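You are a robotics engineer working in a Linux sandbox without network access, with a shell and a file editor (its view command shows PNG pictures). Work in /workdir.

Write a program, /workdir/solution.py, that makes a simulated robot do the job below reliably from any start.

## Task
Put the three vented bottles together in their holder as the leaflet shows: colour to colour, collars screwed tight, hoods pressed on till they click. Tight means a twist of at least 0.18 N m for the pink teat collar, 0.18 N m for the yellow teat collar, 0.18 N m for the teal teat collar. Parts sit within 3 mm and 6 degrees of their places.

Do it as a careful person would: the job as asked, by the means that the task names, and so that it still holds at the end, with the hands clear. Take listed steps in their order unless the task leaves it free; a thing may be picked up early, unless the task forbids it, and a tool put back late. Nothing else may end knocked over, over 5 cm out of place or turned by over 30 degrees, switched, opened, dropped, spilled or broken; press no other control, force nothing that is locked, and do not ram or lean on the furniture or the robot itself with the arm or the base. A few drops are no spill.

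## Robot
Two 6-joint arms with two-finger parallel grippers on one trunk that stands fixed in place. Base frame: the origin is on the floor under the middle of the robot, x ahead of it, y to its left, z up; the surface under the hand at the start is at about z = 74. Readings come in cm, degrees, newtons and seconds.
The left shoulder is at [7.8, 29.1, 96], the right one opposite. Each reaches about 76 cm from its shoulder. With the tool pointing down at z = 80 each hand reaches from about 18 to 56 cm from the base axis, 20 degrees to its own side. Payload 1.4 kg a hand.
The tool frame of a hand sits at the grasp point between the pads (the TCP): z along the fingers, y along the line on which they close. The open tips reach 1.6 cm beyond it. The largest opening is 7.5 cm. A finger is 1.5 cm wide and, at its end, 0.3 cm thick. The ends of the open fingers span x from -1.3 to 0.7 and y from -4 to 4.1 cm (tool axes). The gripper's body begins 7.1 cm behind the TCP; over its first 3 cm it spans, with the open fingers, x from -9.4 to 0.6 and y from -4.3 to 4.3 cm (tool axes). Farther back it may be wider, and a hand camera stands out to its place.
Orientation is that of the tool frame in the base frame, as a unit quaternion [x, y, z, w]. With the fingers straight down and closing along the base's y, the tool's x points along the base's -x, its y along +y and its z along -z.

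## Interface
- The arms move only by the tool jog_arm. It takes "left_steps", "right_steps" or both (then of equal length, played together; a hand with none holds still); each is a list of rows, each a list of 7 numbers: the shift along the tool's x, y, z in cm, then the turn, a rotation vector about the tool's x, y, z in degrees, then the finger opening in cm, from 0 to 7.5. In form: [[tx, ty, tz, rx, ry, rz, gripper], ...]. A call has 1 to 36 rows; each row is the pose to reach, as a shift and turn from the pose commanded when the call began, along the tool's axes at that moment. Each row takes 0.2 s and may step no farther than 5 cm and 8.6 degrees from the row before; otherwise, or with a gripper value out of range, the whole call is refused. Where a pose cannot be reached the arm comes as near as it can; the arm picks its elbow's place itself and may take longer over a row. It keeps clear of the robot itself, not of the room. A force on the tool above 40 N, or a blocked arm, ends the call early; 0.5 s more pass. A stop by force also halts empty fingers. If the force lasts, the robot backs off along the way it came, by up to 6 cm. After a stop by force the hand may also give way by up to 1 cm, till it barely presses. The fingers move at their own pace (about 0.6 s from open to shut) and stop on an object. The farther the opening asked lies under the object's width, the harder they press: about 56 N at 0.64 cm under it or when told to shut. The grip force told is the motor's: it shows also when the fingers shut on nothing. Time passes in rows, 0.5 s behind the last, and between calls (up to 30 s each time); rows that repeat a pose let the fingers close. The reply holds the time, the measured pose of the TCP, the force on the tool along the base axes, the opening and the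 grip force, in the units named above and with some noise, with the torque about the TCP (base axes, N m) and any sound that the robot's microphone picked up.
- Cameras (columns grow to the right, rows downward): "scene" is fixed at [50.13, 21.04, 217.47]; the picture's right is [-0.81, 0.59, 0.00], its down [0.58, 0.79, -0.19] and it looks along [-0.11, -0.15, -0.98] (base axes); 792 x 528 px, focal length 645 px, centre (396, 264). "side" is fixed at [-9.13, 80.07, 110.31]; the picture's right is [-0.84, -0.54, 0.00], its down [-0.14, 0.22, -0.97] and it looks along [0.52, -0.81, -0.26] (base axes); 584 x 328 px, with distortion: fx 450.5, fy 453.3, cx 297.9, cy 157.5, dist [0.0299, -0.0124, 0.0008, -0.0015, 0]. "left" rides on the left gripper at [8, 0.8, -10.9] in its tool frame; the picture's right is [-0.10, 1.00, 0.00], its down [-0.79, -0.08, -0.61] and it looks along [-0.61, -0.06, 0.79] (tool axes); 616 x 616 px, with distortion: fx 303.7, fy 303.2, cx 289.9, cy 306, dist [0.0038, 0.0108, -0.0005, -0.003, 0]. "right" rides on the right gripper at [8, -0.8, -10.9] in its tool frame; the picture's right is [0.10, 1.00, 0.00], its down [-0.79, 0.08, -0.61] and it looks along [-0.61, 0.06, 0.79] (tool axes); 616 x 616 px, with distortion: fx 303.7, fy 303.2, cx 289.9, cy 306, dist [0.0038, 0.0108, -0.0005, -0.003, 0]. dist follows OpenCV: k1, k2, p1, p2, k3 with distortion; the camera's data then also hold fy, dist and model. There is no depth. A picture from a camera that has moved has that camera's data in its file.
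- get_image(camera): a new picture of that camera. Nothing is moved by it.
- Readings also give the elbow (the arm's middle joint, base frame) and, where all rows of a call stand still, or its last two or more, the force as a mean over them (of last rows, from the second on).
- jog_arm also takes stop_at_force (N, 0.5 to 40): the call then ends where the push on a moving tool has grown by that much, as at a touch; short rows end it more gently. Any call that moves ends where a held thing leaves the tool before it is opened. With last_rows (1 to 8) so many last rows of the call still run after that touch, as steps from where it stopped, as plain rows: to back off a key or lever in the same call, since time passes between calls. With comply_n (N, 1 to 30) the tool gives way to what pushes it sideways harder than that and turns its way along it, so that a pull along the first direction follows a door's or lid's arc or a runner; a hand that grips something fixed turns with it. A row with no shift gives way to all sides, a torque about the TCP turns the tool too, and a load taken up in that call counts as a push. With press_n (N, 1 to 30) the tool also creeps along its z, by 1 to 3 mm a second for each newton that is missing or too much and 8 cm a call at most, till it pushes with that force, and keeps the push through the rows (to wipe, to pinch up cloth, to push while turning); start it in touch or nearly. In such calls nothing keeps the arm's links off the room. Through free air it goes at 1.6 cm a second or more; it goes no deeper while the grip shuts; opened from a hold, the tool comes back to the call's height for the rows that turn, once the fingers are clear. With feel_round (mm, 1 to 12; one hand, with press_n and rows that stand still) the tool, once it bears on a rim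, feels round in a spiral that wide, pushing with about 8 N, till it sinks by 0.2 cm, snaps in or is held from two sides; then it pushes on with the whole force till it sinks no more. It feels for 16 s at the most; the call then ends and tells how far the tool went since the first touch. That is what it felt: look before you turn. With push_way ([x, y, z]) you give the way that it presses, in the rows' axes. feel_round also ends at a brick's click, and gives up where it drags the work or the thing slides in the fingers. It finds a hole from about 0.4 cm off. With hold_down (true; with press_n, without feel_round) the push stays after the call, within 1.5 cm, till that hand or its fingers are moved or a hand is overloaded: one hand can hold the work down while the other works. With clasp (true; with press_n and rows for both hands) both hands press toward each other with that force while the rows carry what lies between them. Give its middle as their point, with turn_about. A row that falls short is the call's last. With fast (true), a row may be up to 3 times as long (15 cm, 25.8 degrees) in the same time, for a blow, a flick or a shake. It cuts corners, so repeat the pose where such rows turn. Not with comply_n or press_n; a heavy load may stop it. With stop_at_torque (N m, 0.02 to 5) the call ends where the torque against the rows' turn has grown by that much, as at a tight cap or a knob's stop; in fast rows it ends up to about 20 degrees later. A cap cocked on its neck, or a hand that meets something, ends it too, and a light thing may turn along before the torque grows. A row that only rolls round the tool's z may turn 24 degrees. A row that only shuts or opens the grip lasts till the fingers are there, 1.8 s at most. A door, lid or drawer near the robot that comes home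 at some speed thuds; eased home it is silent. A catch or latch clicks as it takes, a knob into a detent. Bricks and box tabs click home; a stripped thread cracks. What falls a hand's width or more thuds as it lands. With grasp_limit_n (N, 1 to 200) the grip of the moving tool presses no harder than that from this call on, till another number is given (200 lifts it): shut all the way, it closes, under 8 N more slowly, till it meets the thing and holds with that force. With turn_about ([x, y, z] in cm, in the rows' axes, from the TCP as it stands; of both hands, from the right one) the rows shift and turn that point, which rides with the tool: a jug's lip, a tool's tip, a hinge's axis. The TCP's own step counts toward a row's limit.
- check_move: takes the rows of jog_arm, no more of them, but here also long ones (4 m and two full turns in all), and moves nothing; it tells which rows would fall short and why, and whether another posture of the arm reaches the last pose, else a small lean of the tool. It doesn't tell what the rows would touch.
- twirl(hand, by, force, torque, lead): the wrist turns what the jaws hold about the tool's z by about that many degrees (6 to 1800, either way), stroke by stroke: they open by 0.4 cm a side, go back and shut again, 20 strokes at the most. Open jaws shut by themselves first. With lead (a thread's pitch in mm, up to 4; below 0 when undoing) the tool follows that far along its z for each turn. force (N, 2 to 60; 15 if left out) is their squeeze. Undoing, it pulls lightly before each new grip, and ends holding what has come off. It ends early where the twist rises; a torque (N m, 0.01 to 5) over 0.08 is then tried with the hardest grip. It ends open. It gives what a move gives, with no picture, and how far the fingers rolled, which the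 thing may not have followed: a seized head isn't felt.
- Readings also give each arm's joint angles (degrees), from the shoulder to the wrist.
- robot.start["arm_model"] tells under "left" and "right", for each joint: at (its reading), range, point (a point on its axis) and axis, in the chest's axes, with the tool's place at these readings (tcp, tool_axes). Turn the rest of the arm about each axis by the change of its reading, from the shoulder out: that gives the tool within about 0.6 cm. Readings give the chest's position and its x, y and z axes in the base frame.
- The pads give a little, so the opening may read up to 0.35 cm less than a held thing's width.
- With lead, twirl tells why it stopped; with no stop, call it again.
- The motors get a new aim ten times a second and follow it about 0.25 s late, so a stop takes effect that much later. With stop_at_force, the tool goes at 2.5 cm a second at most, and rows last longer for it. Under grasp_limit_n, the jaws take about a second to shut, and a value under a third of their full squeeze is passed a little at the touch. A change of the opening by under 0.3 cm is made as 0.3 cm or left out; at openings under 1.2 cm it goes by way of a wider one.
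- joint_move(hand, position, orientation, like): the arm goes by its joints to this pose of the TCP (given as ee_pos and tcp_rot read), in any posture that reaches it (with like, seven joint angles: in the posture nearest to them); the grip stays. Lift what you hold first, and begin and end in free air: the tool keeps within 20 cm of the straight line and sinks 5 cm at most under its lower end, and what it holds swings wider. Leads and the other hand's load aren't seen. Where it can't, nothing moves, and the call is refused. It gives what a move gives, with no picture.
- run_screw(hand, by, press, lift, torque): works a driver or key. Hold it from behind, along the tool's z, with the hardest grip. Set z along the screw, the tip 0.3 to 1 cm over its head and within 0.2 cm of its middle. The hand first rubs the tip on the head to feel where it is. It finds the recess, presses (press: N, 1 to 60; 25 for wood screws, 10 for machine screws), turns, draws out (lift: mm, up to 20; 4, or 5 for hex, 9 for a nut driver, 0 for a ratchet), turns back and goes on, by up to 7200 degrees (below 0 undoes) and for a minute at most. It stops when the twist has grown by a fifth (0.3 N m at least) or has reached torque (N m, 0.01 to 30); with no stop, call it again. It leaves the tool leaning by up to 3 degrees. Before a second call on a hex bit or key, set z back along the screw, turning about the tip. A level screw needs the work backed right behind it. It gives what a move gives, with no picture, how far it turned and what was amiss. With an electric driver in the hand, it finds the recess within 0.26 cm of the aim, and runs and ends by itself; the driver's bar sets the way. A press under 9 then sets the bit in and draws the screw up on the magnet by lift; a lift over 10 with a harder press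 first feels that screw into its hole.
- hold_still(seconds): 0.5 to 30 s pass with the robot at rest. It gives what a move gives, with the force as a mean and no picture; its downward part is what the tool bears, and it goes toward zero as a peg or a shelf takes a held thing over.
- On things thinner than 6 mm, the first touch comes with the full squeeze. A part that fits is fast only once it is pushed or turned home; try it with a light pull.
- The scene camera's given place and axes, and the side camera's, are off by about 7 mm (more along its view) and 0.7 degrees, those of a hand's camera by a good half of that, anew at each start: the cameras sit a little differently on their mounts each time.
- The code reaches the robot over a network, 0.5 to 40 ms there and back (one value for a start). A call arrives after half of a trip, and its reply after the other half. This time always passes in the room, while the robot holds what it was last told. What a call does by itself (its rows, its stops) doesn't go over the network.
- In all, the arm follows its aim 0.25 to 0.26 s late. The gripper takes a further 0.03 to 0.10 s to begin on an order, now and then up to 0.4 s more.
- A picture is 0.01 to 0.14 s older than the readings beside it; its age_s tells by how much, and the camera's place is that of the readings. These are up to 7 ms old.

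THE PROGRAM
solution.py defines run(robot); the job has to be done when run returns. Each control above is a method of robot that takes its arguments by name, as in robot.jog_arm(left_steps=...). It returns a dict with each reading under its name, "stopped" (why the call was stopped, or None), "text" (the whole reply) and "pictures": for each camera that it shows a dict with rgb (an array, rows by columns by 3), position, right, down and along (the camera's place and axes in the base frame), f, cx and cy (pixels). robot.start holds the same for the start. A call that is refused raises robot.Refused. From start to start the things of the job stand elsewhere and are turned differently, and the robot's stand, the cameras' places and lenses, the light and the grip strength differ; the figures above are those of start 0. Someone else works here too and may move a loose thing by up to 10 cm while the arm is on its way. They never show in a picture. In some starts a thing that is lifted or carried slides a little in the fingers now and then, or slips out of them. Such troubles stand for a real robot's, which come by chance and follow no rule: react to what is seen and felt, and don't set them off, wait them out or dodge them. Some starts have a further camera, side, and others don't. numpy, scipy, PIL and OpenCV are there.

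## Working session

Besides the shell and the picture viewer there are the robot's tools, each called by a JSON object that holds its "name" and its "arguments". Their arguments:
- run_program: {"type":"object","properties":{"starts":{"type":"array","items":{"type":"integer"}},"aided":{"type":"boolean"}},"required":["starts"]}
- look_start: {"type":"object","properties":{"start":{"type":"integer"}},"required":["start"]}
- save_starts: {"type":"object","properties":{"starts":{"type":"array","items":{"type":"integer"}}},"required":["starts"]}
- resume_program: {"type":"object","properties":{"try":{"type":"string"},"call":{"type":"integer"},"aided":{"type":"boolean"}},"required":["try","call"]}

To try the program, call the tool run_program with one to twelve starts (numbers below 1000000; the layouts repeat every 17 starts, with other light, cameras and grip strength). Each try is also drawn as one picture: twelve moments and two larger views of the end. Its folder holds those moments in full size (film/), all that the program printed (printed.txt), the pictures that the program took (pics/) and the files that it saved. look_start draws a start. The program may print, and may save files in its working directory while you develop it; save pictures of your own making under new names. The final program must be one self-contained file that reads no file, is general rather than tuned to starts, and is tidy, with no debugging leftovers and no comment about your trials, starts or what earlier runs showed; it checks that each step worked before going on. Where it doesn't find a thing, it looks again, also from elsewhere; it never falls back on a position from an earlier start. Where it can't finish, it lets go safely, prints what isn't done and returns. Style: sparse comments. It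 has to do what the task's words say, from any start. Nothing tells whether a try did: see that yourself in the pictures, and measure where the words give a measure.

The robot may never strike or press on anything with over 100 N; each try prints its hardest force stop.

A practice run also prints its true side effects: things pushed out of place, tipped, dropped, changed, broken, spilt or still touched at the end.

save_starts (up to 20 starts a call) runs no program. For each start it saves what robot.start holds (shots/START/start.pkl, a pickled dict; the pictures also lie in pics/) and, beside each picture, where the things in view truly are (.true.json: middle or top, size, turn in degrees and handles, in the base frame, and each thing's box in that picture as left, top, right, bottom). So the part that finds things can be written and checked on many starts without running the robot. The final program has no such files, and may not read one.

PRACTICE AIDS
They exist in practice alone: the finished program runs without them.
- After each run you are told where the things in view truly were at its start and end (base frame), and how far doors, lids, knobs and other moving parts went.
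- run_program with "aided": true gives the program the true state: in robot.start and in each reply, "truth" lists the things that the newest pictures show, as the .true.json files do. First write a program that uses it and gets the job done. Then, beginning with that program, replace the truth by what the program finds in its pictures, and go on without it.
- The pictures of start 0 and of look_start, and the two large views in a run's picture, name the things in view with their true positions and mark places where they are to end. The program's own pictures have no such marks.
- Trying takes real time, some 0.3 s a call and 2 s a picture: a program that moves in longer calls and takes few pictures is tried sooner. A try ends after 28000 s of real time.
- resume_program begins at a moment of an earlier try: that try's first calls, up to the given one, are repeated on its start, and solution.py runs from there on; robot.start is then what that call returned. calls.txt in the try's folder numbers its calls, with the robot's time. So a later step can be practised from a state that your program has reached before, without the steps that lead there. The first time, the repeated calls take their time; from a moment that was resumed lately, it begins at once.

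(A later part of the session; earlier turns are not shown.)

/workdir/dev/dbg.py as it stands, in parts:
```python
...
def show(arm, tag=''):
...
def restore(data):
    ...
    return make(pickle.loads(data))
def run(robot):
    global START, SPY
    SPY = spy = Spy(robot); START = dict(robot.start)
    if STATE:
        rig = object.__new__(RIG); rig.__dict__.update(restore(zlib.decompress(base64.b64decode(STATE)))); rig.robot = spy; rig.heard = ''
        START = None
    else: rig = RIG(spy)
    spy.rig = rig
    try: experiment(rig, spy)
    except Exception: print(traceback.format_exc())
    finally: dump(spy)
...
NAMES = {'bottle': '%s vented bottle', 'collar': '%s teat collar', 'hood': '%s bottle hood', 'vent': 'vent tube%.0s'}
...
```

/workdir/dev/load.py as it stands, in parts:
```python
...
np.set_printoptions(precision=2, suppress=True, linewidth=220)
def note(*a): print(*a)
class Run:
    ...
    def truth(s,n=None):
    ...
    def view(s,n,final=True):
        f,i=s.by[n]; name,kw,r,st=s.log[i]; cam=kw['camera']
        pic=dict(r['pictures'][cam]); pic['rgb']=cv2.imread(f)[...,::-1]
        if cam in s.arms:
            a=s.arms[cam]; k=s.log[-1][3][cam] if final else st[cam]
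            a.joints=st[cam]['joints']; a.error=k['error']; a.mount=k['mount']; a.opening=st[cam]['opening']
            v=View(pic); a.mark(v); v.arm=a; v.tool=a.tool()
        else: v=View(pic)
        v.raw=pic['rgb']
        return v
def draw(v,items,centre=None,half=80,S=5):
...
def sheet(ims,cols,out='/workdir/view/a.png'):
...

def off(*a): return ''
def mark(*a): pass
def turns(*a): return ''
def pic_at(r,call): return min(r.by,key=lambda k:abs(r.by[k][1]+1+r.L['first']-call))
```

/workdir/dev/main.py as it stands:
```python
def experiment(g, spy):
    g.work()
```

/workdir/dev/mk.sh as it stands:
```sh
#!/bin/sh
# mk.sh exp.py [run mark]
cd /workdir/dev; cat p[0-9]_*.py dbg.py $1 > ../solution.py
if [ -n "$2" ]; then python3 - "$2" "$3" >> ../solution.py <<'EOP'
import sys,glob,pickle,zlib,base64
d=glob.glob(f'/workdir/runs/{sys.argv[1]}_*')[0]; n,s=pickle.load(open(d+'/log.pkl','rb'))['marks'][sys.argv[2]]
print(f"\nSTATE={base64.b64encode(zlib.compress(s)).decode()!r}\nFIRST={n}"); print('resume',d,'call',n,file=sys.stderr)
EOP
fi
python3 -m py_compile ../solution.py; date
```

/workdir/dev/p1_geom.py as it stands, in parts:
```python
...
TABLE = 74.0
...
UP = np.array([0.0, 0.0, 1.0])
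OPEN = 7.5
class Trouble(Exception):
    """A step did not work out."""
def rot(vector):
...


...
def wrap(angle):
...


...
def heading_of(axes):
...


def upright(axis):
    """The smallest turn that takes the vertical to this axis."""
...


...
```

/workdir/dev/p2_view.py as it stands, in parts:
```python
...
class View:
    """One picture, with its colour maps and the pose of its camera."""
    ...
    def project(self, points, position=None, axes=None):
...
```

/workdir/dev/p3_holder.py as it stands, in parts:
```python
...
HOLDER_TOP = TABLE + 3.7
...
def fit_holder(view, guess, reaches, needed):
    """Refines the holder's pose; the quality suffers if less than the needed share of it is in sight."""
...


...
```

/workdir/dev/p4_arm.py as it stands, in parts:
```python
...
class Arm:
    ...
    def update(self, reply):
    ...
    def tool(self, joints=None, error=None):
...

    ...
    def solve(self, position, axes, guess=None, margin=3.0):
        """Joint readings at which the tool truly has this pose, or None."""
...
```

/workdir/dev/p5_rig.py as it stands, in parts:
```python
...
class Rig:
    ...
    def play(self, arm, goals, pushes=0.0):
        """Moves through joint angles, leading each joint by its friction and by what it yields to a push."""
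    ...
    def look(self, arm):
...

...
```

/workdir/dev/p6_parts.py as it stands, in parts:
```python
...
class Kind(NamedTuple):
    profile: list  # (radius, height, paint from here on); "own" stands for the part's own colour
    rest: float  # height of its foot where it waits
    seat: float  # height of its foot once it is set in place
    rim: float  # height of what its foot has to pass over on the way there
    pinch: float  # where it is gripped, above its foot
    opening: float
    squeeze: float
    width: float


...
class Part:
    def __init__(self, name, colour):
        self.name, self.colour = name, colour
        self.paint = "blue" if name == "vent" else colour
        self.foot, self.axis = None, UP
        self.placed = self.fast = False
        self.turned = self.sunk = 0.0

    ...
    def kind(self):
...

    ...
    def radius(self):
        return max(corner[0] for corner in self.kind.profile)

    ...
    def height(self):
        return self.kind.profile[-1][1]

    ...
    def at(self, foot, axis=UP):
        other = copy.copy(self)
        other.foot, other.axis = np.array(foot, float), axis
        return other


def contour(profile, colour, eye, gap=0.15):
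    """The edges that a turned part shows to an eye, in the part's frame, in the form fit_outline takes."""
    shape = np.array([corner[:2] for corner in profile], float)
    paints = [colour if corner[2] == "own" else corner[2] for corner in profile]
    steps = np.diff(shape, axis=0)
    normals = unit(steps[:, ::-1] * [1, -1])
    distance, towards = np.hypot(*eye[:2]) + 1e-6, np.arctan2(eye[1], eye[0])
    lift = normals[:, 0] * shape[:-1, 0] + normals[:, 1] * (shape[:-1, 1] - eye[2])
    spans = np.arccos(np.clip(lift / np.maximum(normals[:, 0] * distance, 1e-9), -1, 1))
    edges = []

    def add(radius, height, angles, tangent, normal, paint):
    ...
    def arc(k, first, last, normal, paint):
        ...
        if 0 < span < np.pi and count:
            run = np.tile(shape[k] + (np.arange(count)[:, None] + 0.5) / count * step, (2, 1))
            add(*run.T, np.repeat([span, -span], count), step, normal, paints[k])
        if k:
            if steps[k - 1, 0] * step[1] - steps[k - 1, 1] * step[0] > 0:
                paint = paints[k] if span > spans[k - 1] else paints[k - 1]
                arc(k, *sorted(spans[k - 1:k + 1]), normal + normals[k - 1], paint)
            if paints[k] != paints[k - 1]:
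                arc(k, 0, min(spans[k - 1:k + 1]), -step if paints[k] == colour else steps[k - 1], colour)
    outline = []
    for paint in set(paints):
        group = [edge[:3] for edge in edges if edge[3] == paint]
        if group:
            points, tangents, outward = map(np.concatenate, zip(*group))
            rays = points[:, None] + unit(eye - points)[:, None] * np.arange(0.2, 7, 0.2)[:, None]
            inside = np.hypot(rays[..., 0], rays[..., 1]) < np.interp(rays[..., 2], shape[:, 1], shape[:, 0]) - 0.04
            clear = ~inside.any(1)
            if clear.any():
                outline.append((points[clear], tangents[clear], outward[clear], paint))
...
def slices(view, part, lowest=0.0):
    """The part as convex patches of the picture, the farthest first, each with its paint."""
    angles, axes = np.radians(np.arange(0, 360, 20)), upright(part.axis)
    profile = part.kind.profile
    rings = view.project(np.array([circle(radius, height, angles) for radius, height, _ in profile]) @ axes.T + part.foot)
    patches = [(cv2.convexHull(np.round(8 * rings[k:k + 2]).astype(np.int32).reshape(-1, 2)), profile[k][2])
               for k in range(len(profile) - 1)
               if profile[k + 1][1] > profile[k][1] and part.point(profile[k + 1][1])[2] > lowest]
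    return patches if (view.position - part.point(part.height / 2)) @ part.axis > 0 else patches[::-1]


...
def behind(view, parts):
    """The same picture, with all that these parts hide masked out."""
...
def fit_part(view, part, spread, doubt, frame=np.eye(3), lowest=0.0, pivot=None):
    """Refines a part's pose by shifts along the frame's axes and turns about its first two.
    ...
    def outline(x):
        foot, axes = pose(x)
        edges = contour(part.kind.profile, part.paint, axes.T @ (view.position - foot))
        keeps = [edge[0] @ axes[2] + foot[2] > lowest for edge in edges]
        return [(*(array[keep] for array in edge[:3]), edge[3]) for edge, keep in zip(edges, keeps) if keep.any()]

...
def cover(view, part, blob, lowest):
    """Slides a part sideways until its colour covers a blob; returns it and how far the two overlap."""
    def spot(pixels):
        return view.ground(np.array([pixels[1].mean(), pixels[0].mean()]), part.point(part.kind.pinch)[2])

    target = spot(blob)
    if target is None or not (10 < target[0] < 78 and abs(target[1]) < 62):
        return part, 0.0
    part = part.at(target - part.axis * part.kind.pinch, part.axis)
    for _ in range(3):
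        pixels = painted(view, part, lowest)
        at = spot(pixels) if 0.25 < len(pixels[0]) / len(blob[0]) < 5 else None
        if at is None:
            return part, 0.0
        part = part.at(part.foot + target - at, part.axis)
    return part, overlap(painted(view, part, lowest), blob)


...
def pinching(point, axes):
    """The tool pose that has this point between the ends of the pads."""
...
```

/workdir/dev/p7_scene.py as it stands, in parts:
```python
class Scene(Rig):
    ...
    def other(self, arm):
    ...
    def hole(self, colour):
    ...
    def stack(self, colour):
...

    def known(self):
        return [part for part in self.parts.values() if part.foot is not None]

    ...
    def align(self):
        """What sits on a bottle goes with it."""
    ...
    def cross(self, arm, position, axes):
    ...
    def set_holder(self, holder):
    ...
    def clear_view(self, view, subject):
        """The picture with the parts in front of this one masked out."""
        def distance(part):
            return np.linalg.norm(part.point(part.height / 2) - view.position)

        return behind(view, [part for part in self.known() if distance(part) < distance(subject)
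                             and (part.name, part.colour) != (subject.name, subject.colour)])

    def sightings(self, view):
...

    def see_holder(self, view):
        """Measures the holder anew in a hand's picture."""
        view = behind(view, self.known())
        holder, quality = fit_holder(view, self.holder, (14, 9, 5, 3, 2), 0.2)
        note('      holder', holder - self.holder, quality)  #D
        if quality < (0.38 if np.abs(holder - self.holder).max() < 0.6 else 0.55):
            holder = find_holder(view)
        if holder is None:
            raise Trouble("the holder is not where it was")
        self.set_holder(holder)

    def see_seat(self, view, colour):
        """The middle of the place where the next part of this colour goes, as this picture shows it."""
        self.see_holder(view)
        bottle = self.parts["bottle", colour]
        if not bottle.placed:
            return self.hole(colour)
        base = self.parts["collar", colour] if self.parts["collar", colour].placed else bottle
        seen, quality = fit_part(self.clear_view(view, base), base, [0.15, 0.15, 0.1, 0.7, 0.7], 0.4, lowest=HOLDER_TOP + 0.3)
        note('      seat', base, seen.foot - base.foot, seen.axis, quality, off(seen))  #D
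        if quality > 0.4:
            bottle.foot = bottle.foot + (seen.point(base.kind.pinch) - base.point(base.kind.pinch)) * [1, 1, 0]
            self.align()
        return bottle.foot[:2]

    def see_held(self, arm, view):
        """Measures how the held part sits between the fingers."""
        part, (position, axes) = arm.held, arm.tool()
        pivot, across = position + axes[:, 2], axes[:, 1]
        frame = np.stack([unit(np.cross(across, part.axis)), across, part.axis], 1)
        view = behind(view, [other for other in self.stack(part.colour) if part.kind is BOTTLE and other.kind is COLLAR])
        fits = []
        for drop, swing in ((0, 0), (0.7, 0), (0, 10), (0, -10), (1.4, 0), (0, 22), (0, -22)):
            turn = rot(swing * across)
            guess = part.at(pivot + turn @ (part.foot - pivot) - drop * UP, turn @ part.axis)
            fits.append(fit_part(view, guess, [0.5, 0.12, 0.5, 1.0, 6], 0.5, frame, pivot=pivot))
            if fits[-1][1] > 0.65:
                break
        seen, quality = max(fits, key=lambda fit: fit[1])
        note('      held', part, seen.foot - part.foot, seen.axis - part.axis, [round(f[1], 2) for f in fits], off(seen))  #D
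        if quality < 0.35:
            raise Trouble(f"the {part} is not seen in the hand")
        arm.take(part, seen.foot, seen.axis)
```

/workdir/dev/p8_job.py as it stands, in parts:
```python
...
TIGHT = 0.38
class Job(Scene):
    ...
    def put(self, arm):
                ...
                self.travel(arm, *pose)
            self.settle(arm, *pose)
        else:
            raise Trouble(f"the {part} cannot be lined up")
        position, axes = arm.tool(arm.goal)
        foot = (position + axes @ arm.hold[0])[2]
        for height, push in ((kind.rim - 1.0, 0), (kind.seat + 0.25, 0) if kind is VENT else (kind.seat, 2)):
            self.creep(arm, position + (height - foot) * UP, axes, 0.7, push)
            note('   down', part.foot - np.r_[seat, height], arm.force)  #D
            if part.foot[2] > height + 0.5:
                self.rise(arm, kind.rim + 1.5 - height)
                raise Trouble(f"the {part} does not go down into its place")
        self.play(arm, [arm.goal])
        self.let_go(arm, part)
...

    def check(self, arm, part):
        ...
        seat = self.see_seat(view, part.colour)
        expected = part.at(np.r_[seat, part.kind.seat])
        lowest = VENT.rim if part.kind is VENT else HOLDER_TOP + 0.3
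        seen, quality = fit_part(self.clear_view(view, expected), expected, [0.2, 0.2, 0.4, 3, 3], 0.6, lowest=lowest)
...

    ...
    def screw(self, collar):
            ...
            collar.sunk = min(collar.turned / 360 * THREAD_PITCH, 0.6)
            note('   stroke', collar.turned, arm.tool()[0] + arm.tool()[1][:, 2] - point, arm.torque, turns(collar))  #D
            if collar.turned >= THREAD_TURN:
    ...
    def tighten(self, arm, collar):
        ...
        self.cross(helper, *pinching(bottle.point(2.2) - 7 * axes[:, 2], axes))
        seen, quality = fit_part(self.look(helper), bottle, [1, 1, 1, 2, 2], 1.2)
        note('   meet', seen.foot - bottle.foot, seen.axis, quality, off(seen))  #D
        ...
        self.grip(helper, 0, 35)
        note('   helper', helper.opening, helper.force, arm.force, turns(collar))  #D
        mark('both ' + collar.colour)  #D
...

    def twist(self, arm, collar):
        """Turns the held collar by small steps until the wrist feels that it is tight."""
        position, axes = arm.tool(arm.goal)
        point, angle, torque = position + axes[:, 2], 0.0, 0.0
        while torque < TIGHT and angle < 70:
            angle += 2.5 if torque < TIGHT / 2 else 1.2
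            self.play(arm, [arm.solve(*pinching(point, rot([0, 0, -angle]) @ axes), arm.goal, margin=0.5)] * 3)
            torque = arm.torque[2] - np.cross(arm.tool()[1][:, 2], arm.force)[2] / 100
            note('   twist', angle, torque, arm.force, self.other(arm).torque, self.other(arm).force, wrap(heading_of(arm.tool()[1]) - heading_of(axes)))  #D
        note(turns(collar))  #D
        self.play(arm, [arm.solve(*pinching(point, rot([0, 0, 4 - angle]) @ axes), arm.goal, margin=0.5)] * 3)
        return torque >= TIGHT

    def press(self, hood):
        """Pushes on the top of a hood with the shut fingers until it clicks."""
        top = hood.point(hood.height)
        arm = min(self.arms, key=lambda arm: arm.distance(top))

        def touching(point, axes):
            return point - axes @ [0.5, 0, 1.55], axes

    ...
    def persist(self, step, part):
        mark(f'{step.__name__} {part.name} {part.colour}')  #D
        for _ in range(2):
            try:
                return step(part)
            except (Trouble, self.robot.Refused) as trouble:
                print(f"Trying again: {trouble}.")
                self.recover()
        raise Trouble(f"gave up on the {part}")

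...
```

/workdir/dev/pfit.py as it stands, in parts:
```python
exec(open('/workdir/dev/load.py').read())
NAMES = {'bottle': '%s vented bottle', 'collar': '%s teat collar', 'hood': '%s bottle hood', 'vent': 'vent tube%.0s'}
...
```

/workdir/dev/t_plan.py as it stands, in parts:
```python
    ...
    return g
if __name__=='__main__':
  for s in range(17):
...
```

View /workdir/view/a.png

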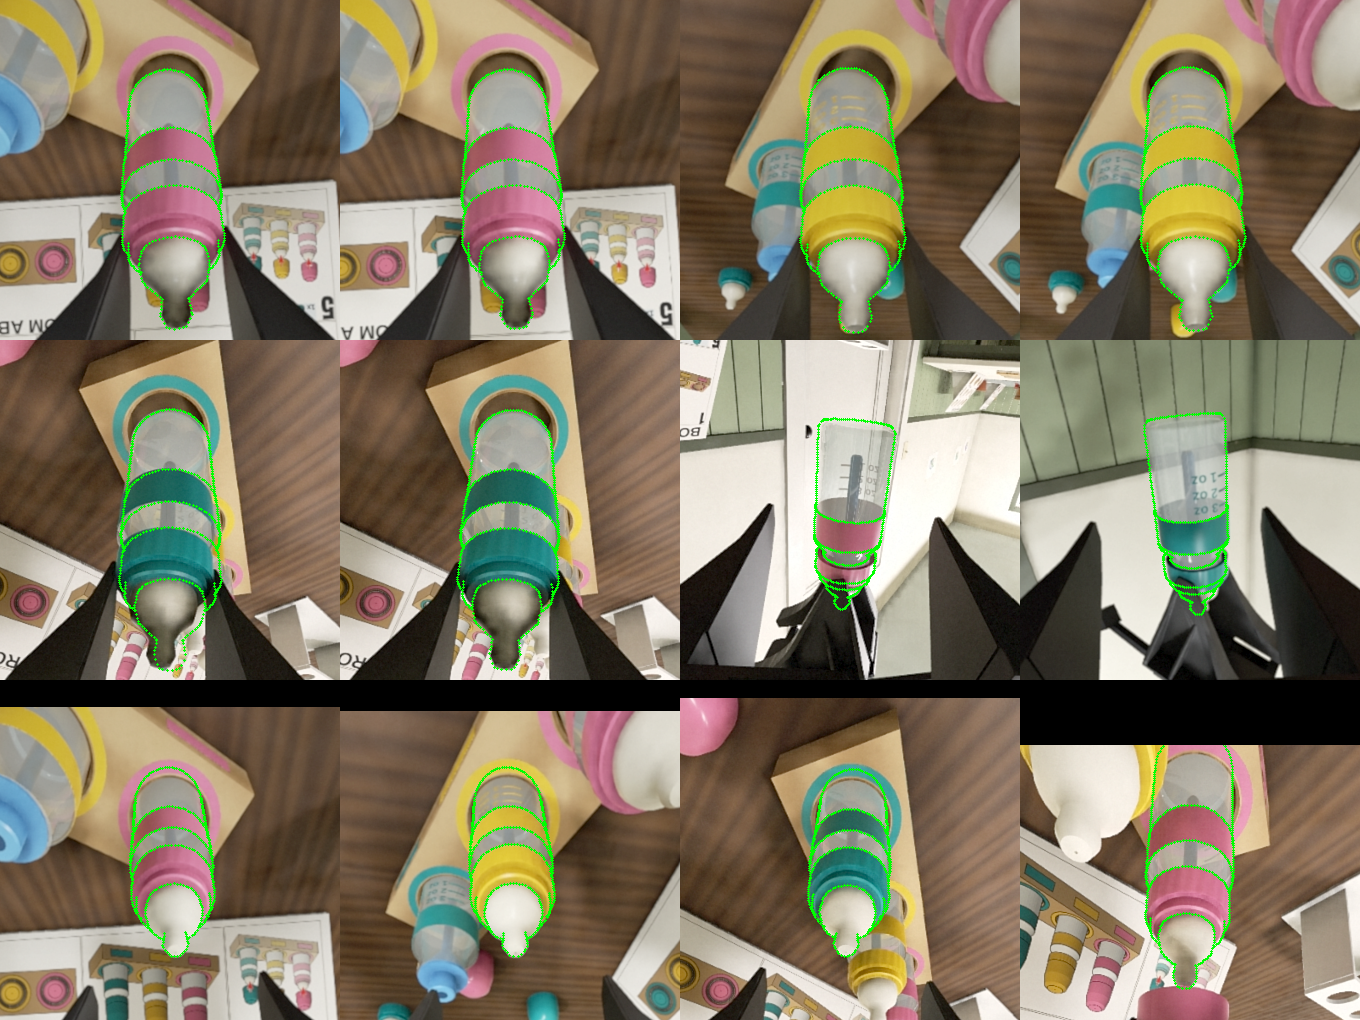

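```bash
cd /workdir/dev && cat > ed.py <<'EOF'
def sub(f,a,b,n=1):
    s=open(f).read(); assert s.count(a)>=1,(f,a); assert n==0 or s.count(a)==1,(f,a,s.count(a)); open(f,'w').write(s.replace(a,b))
def between(f,a,b,new):
    s=open(f).read(); i=s.index(a); j=s.index(b,i+1) if b else len(s); open(f,'w').write(s[:i]+new+s[j:])
EOF
python3 - <<'EOF'
from ed import *
f='p6_parts.py'
between(f,'    width: float\n','KINDS =','''    width: float  # what the jaws read on it
    squash: float  # how much narrower the jaws make it


BOTTLE = Kind([(0, 0, "pale"), (2.18, 0, "pale"), (2.4, 0.3, "pale"), (2.42, 5.6, "own"), (2.42, 7.8, "pale"),
               (2.39, 8.05, "pale"), (1.77, 8.8, "pale"), (1.77, 10.38, "pale"), (0, 10.38, "pale")],
              TABLE, TABLE + 1.1, HOLDER_TOP, 6.4, OPEN, 25, 4.6, 0.97)
VENT = Kind([(0, 0, "own"), (0.36, 0, "own"), (0.36, 6.0, "own"), (1.2, 7.6, "own"), (1.2, 8.48, "own"),
             (1.71, 8.48, "own"), (1.71, 8.67, "own"), (0.9, 8.67, "own"), (0.9, 10.04, "own"), (0, 10.04, "own")],
            TABLE + 1.2, TABLE + 3.0, TABLE + 11.5, 9.55, 3.6, 18, 1.66, 1)
COLLAR = Kind([(0, 0, "own"), (2.24, 0, "own"), (2.24, 1.3, "own"), (1.96, 1.4, "own"), (1.96, 2.02, "own"),
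               (1.43, 2.02, "pale"), (1.49, 2.56, "pale"), (1.34, 3.13, "pale"), (0.52, 3.98, "pale"),
               (0.61, 4.73, "pale"), (0.41, 5.13, "pale"), (0, 5.13, "pale")],
              TABLE, TABLE + 10.85, TABLE + 13.1, 1.0, 7.0, 30, 4.35, 1)
HOOD = Kind([(0, 0, "own"), (2.21, 0, "own"), (2.17, 2.35, "own"), (1.79, 4.06, "own"), (1.32, 4.5, "own"),
             (0, 4.5, "own")],
            TABLE, TABLE + 11.7, TABLE + 15.5, 1.6, 7.0, 25, 4.25, 0.975)
''')
sub(f,'''        self.foot, self.axis = None, UP
''','''        self.profile = self.kind.profile
        self.foot, self.axis = None, UP
''')
sub(f,'max(corner[0] for corner in self.kind.profile)','max(corner[0] for corner in self.profile)')
sub(f,'return self.kind.profile[-1][1]','return self.profile[-1][1]')
sub(f,'''        return other


def contour''','''        return other

    def topped(self, top):
        """This part and another one that sits on it, as one turned body."""
        lift, shown = (top.foot - self.foot) @ self.axis, top.profile[5 if top.kind is VENT else 1:]
        added = [(radius, height + lift, top.paint if paint == "own" and top.kind is VENT else paint)
                 for radius, height, paint in shown]
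        kept = [corner for corner in self.profile if corner[1] < added[0][1] - 0.03]
        whole = copy.copy(self)
        whole.profile = kept + [(kept[-1][0], added[0][1], kept[-1][2])] + added
        return whole


def contour''')
sub(f,'''                arc(k, 0, min(spans[k - 1:k + 1]), -step if paints[k] == colour else steps[k - 1], colour)
''','''                paint, outward = (paints[k], -steps[k - 1]) if paints[k - 1] == "pale" else (paints[k - 1], step)
                arc(k, 0, min(spans[k - 1:k + 1]), outward, paint)
''')
sub(f,'profile = part.kind.profile\n','profile = part.profile\n')
sub(f,'contour(part.kind.profile,','contour(part.profile,')
sub(f,'for paint in set(paints):','for paint in sorted(set(paints)):')
f='p7_scene.py'
sub(f,'''    def known(self):''','''    def whole(self, colour):
        """A bottle with all that has been put on it."""
        whole = self.parts["bottle", colour]
        for part in self.stack(colour):
            whole = whole if part.kind is BOTTLE else whole.topped(part)
        return whole

    def known(self):''')
sub(f,'''        return behind(view, [part for part in self.known() if distance(part) < distance(subject)
                             and (part.name, part.colour) != (subject.name, subject.colour)])
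''','''        own = self.stack(subject.colour) if subject.kind is BOTTLE else []
        return behind(view, [part for part in self.known() if distance(part) < distance(subject) and part not in own
                             and (part.name, part.colour) != (subject.name, subject.colour)])
''')
between(f,'    def see_holder(','        pivot, across =','''    def see_holder(self, view):
        """Measures the holder anew in a hand's picture, if that shows enough of it."""
        holder, quality = fit_holder(behind(view, self.known()), self.holder, (14, 9, 5, 3, 2), 0.2)
        note('      holder', holder - self.holder, quality)  #D
        if quality > 0.5:
            self.set_holder(holder)
        return quality > 0.5

    def see_seat(self, view, colour):
        """The middle of the place where the next part of this colour goes, as this picture shows it."""
        found, bottle = self.see_holder(view), self.parts["bottle", colour]
        if bottle.placed:
            whole = self.whole(colour)
            top = whole.point(whole.height - 1.5)
            seen, quality = fit_part(self.clear_view(view, whole), whole, [0.3, 0.3, 0.1, 0.5, 0.5], 0.5,
                                     lowest=HOLDER_TOP + 0.3, pivot=top)
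            note('      seat', bottle, seen.foot - whole.foot, seen.axis, quality, off(bottle.at(seen.foot, seen.axis)))  #D
            found = quality > 0.45
            if found:
                bottle.foot = np.r_[seen.point(whole.height - 1.5)[:2], BOTTLE.seat]
                self.align()
        if not found:
            raise Trouble(f"the {colour} place is not where it was")
        return bottle.foot[:2] if bottle.placed else self.hole(colour)

    def see_held(self, arm, view):
        """Measures how the held part sits between the fingers."""
        part, (position, axes) = arm.held, arm.tool()
        if part.kind is BOTTLE and self.parts["collar", part.colour].placed:
            shape = self.whole(part.colour)
        else:
            shape = copy.copy(part)
            shape.profile = [(radius * part.kind.squash, *rest) for radius, *rest in part.profile]
''')
sub(f,'''        view = behind(view, [other for other in self.stack(part.colour) if part.kind is BOTTLE and other.kind is COLLAR])
''','')
sub(f,'guess = part.at(pivot + turn','guess = shape.at(pivot + turn')
sub(f,"[round(f[1], 2) for f in fits], off(seen))","[round(f[1], 2) for f in fits], off(part.at(seen.foot, seen.axis)))")
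f='p8_job.py'
sub(f,", arm.torque, turns(collar))",", arm.torque)")
sub(f,"arm.force, turns(collar))","arm.force)")
sub(f,'''        expected = part.at(np.r_[seat, part.kind.seat])
''','''        expected = (self.whole(part.colour) if part.kind is BOTTLE else part).at(np.r_[seat, part.kind.seat])
''')
sub(f,"quality, off(seen))  #D\n        part.foot, part.axis","quality, off(part.at(seen.foot, seen.axis)))  #D\n        part.foot, part.axis")
sub(f,"seen, quality = fit_part(self.look(helper), bottle, [1, 1, 1, 2, 2], 1.2)","seen, quality = fit_part(self.look(helper), self.whole(bottle.colour), [1, 1, 1, 2, 2], 1.2)")
sub(f,"seen.axis, quality, off(seen))  #D\n        if quality < 0.35:","seen.axis, quality, off(bottle.at(seen.foot, seen.axis)))  #D\n        if quality < 0.35:")
between(f,'    def twist(','    def press(','''    def twist(self, arm, collar):
        """Turns the held collar by small steps until both wrists feel that it is tight."""
        def moment(hand):
            return hand.torque[2] - np.cross(hand.tool()[1][:, 2], hand.force)[2] / 100

        def turn(angle):
            self.play(arm, [arm.solve(*pinching(point, rot([0, 0, -angle]) @ axes), arm.goal, margin=0.5)] * 3)

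        helper, (position, axes) = self.other(arm), arm.tool(arm.goal)
        point, angle, idle, tight = position + axes[:, 2], 0.0, moment(helper), False
        while not tight and angle < 70:
            angle += 2.5 if moment(arm) < TIGHT / 2 else 1.0
            turn(angle)
            tight = moment(arm) > TIGHT and idle - moment(helper) > 0.27 or moment(arm) > 0.65
            note('   twist', angle, moment(arm), idle - moment(helper), arm.force, helper.force, wrap(heading_of(arm.tool()[1]) - heading_of(axes)))  #D
        note(turns(collar))  #D
        turn(angle - 4)
        return tight

''')
EOF
cat > t_seat.py <<'EOF'
exec(open('/workdir/dev/load.py').read())
exec(open('/workdir/dev/dbg.py').read().replace('def run(','def _run(').replace('def note(','def _note('))
def at(r,call):
    n=pic_at(r,call); i=r.by[n][1]; name,kw,rep,st=r.log[i]
    g=object.__new__(Job); g.__dict__.update(restore(st['rig']))
    for p in g.parts.values(): p.profile=p.kind.profile
    class S: pass
    global SPY
    SPY=S(); SPY.V=rep.get('truth',[]); SPY.T=r.truth(n); SPY.rig=g; SPY.true=lambda name:[t for k,t in SPY.T.items() if name in k]
    pic=dict(rep['pictures'][kw['camera']]); pic['rgb']=cv2.imread(r.by[n][0])[...,::-1]; v=View(pic); v.raw=pic['rgb']
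    arm=getattr(g,kw['camera'],None)
    if arm: arm.mark(v)
    return g,arm,v
def over(v,p,col):
    ax=upright(p.axis); return [(v.project(e[0]@ax.T+p.foot),col) for e in contour(p.profile,p.paint,ax.T@(v.position-p.foot))]
if __name__=='__main__' and len(sys.argv)>1:
    r=Run('018'); ims=[]
    for call,c in ((167,'pink'),(172,'pink'),(181,'pink'),(226,'pink'),(247,'yellow'),(253,'yellow'),(307,'yellow'),(329,'teal'),(333,'teal'),(403,'teal'),(422,'pink'),(424,'pink')):
        g,arm,v=at(r,call); print(call)
        if arm.held: g.see_held(arm,v)
        g.see_seat(v,c); w=g.whole(c)
        ims.append(draw(v,over(v,w,(0,255,0)),v.project(w.point(9)),170,1))
    sheet(ims,4)
EOF
python3 t_seat.py 1
```

```text
167
      held pink collar [ 0.02  0.03 -0.21] [-0.   -0.01 -0.  ] [np.float64(0.76)] ERR [ 0.05  0.19 -0.07] tilt 1
      holder [ 0.04  0.18 -0.  ] 0.4954954954954954
      seat pink bottle [-0.04  0.24  0.04] [ 0.   -0.01  1.  ] 0.8140350877192982 ERR [0.03 0.17 0.03] tilt 0
172
      held pink collar [ 0.03  0.03 -0.01] [-0.   -0.01 -0.  ] [np.float64(0.73)] ERR [ 0.03 -0.   -0.1 ] tilt 0
      holder [0.01 0.01 0.27] 0.5180180180180181
      seat pink bottle [-0.08  0.07  0.03] [ 0.01 -0.01  1.  ] 0.823321554770318 ERR [ 0.01 -0.01  0.02] tilt 0
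181
      holder [-0.09  0.04 -0.15] 0.7432432432432432
      seat pink bottle [-0.1   0.01  0.03] [ 0.   -0.01  1.  ] 0.7458563535911602 ERR [-0.05 -0.05  0.02] tilt 0
226
      held pink bottle [ 0.4  0.  -0.6] [ 0.01 -0.   -0.  ] [np.float64(0.9)] ERR [ 0.05 -0.1  -0.08] tilt 0
      holder [ 0.02 -0.08  0.24] 0.7960526315789473
247
      held yellow collar [ 0.09  0.06 -0.25] [ 0.01  0.01 -0.  ] [np.float64(0.84)] ERR [ 0.   -0.   -0.15] tilt 1
      holder [-0.04 -0.03 -0.02] 0.8640776699029126
      seat yellow bottle [ 0.    0.04 -0.06] [-0.   -0.01  1.  ] 0.7636363636363637 ERR [-0.02 -0.   -0.07] tilt 0
253
      held yellow collar [ 0.05  0.02 -0.  ] [-0.02 -0.01 -0.  ] [np.float64(0.85)] ERR [ 0.06  0.03 -0.2 ] tilt 2
      holder [-0.04  0.03  0.14] 0.8446601941747572
      seat yellow bottle [-0.    0.03 -0.06] [-0.   -0.01  1.  ] 0.7364620938628159 ERR [-0.02 -0.01 -0.07] tilt 0
307
      held yellow bottle [ 0.04 -0.36 -0.48] [ 0. -0.  0.] [np.float64(0.84)] ERR [-0.11 -0.22  0.03] tilt 0
      holder [-0.13 -0.19 -0.09] 0.7364864864864865
329
      held teal collar [-0.02  0.01 -0.29] [ 0.01  0.01 -0.  ] [np.float64(0.85)] ERR [ 0.2   0.19 -0.19] tilt 0
      holder [0.07 0.16 0.38] 0.928
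      seat teal bottle [-0.07 -0.05 -0.03] [ 0.01 -0.    1.  ] 0.7955390334572491 ERR [ 0.02 -0.02 -0.04] tilt 0
333
      held teal collar [ 0.06  0.04 -0.  ] [-0.02 -0.01 -0.  ] [np.float64(0.79)] ERR [ 0.07  0.08 -0.23] tilt 2
      holder [-0.07  0.04  0.1 ] 0.9365079365079365
      seat teal bottle [-0.07 -0.06 -0.02] [ 0.01 -0.    1.  ] 0.8028673835125448 ERR [ 0.02 -0.03 -0.03] tilt 0
403
      held teal bottle [ 0.2   0.18 -0.46] [ 0.01  0.01 -0.  ] [np.float64(0.87)] ERR [ 0.   -0.01 -0.15] tilt 0
      holder [-0.    0.02  0.01] 0.9617834394904459
422
      held pink hood [ 0.07  0.1  -0.24] [-0.01 -0.   -0.  ] [np.float64(0.88)] ERR [ 0.16  0.15 -0.09] tilt 0
      holder [0.19 0.26 0.23] 0.25900900900900903
      seat pink bottle [0.22 0.19 0.05] [ 0. -0.  1.] 0.8134110787172012 ERR [0.08 0.14 0.04] tilt 0
424
      held pink hood [-0.19 -0.15  0.05] [ 0.02  0.02 -0.  ] [np.float64(0.89)] ERR [ 0.25  0.2  -0.03] tilt 2
      holder [0.07 0.07 0.24] 0.32657657657657657
      seat pink bottle [ 0.16  0.1  -0.07] [ 0. -0.  1.] 0.8157894736842105 ERR [ 0.04  0.06 -0.08] tilt 0
```

View /workdir/view/a.png

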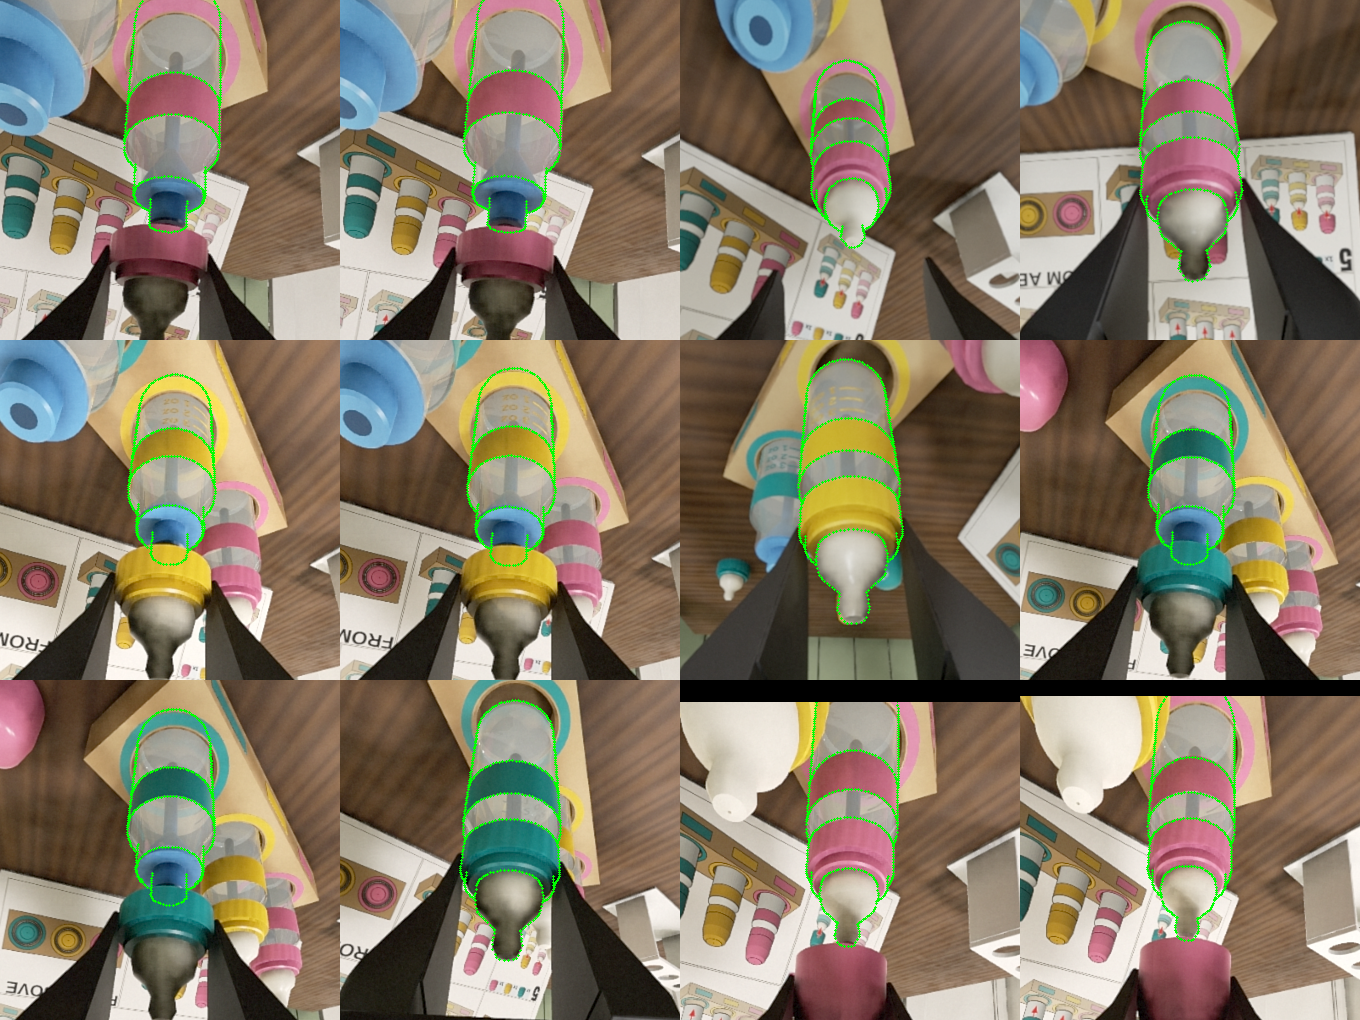

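```bash
cd /workdir/dev && python3 - <<'EOF'
from ed import *
f='p7_scene.py'
sub(f,'''        seen, quality = max(fits, key=lambda fit: fit[1])
''','''        seen, quality = max(fits, key=lambda fit: fit[1])
        if seen.axis @ part.axis > np.cos(np.radians(3.5)):
            seen = fit_part(view, seen.at(seen.point(part.kind.pinch) - part.kind.pinch * part.axis, part.axis),
                            [0.2, 0.1, 0.3, 0.1, 0.15 if part.height < 6 else 1], 0.2, frame, pivot=pivot)[0]
''')
f='p8_job.py'
sub(f,'''                print(f"Trying again: {trouble}.")
''','''                print(f"Trying again: {trouble}.")
                inspect(part)  #D
''')
sub(f,"for _ in range(2):\n            try:","for _ in range(3):\n            try:")
open('dbg.py','a').write('''
def inspect(part):
    SPY.get_image(camera='scene')
    for t in SPY.V:
        if t['name'] == NAMES[part.name] % part.colour: note('   TRUE', t['name'], t['centre'], 'yaw', t['yaw'], 'tilt', t['tilt'], t['foot_top_z'])
    for a in SPY.rig.arms: show(a)
''')
EOF
python3 t_seat.py 1 | grep held; ./mk.sh main.py
```

```text
      held pink collar [ 0.   -0.01 -0.21] [ 0. -0. -0.] [np.float64(0.76)] ERR [ 0.04  0.18 -0.07] tilt 1
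      held pink collar [ 0.02  0.01 -0.01] [ 0. -0.  0.] [np.float64(0.73)] ERR [ 0.03 -0.01 -0.1 ] tilt 0
      held pink bottle [ 0.4 -0.  -0.6] [ 0.01  0.   -0.  ] [np.float64(0.9)] ERR [ 0.05 -0.1  -0.08] tilt 0
      held yellow collar [ 0.1   0.08 -0.24] [ 0.  0. -0.] [np.float64(0.84)] ERR [-0.01 -0.01 -0.14] tilt 1
      held yellow collar [ 0.03  0.01 -0.02] [-0. -0. -0.] [np.float64(0.85)] ERR [ 0.07  0.04 -0.22] tilt 2
      held yellow bottle [ 0.04 -0.36 -0.49] [ 0. -0.  0.] [np.float64(0.84)] ERR [-0.11 -0.22  0.03] tilt 0
      held teal collar [-0.    0.03 -0.28] [0. 0. 0.] [np.float64(0.85)] ERR [ 0.19  0.19 -0.18] tilt 0
      held teal collar [ 0.03  0.01 -0.02] [-0. -0. -0.] [np.float64(0.79)] ERR [ 0.09  0.09 -0.25] tilt 2
      held teal bottle [ 0.2   0.18 -0.46] [ 0.01  0.01 -0.  ] [np.float64(0.87)] ERR [ 0.   -0.01 -0.15] tilt 0
      held pink hood [ 0.04  0.08 -0.24] [-0. -0. -0.] [np.float64(0.88)] ERR [ 0.16  0.14 -0.09] tilt 0
      held pink hood [-0.1  -0.09  0.03] [ 0.  0. -0.] [np.float64(0.89)] ERR [ 0.3   0.23 -0.04] tilt 2
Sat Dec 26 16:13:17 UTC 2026
```

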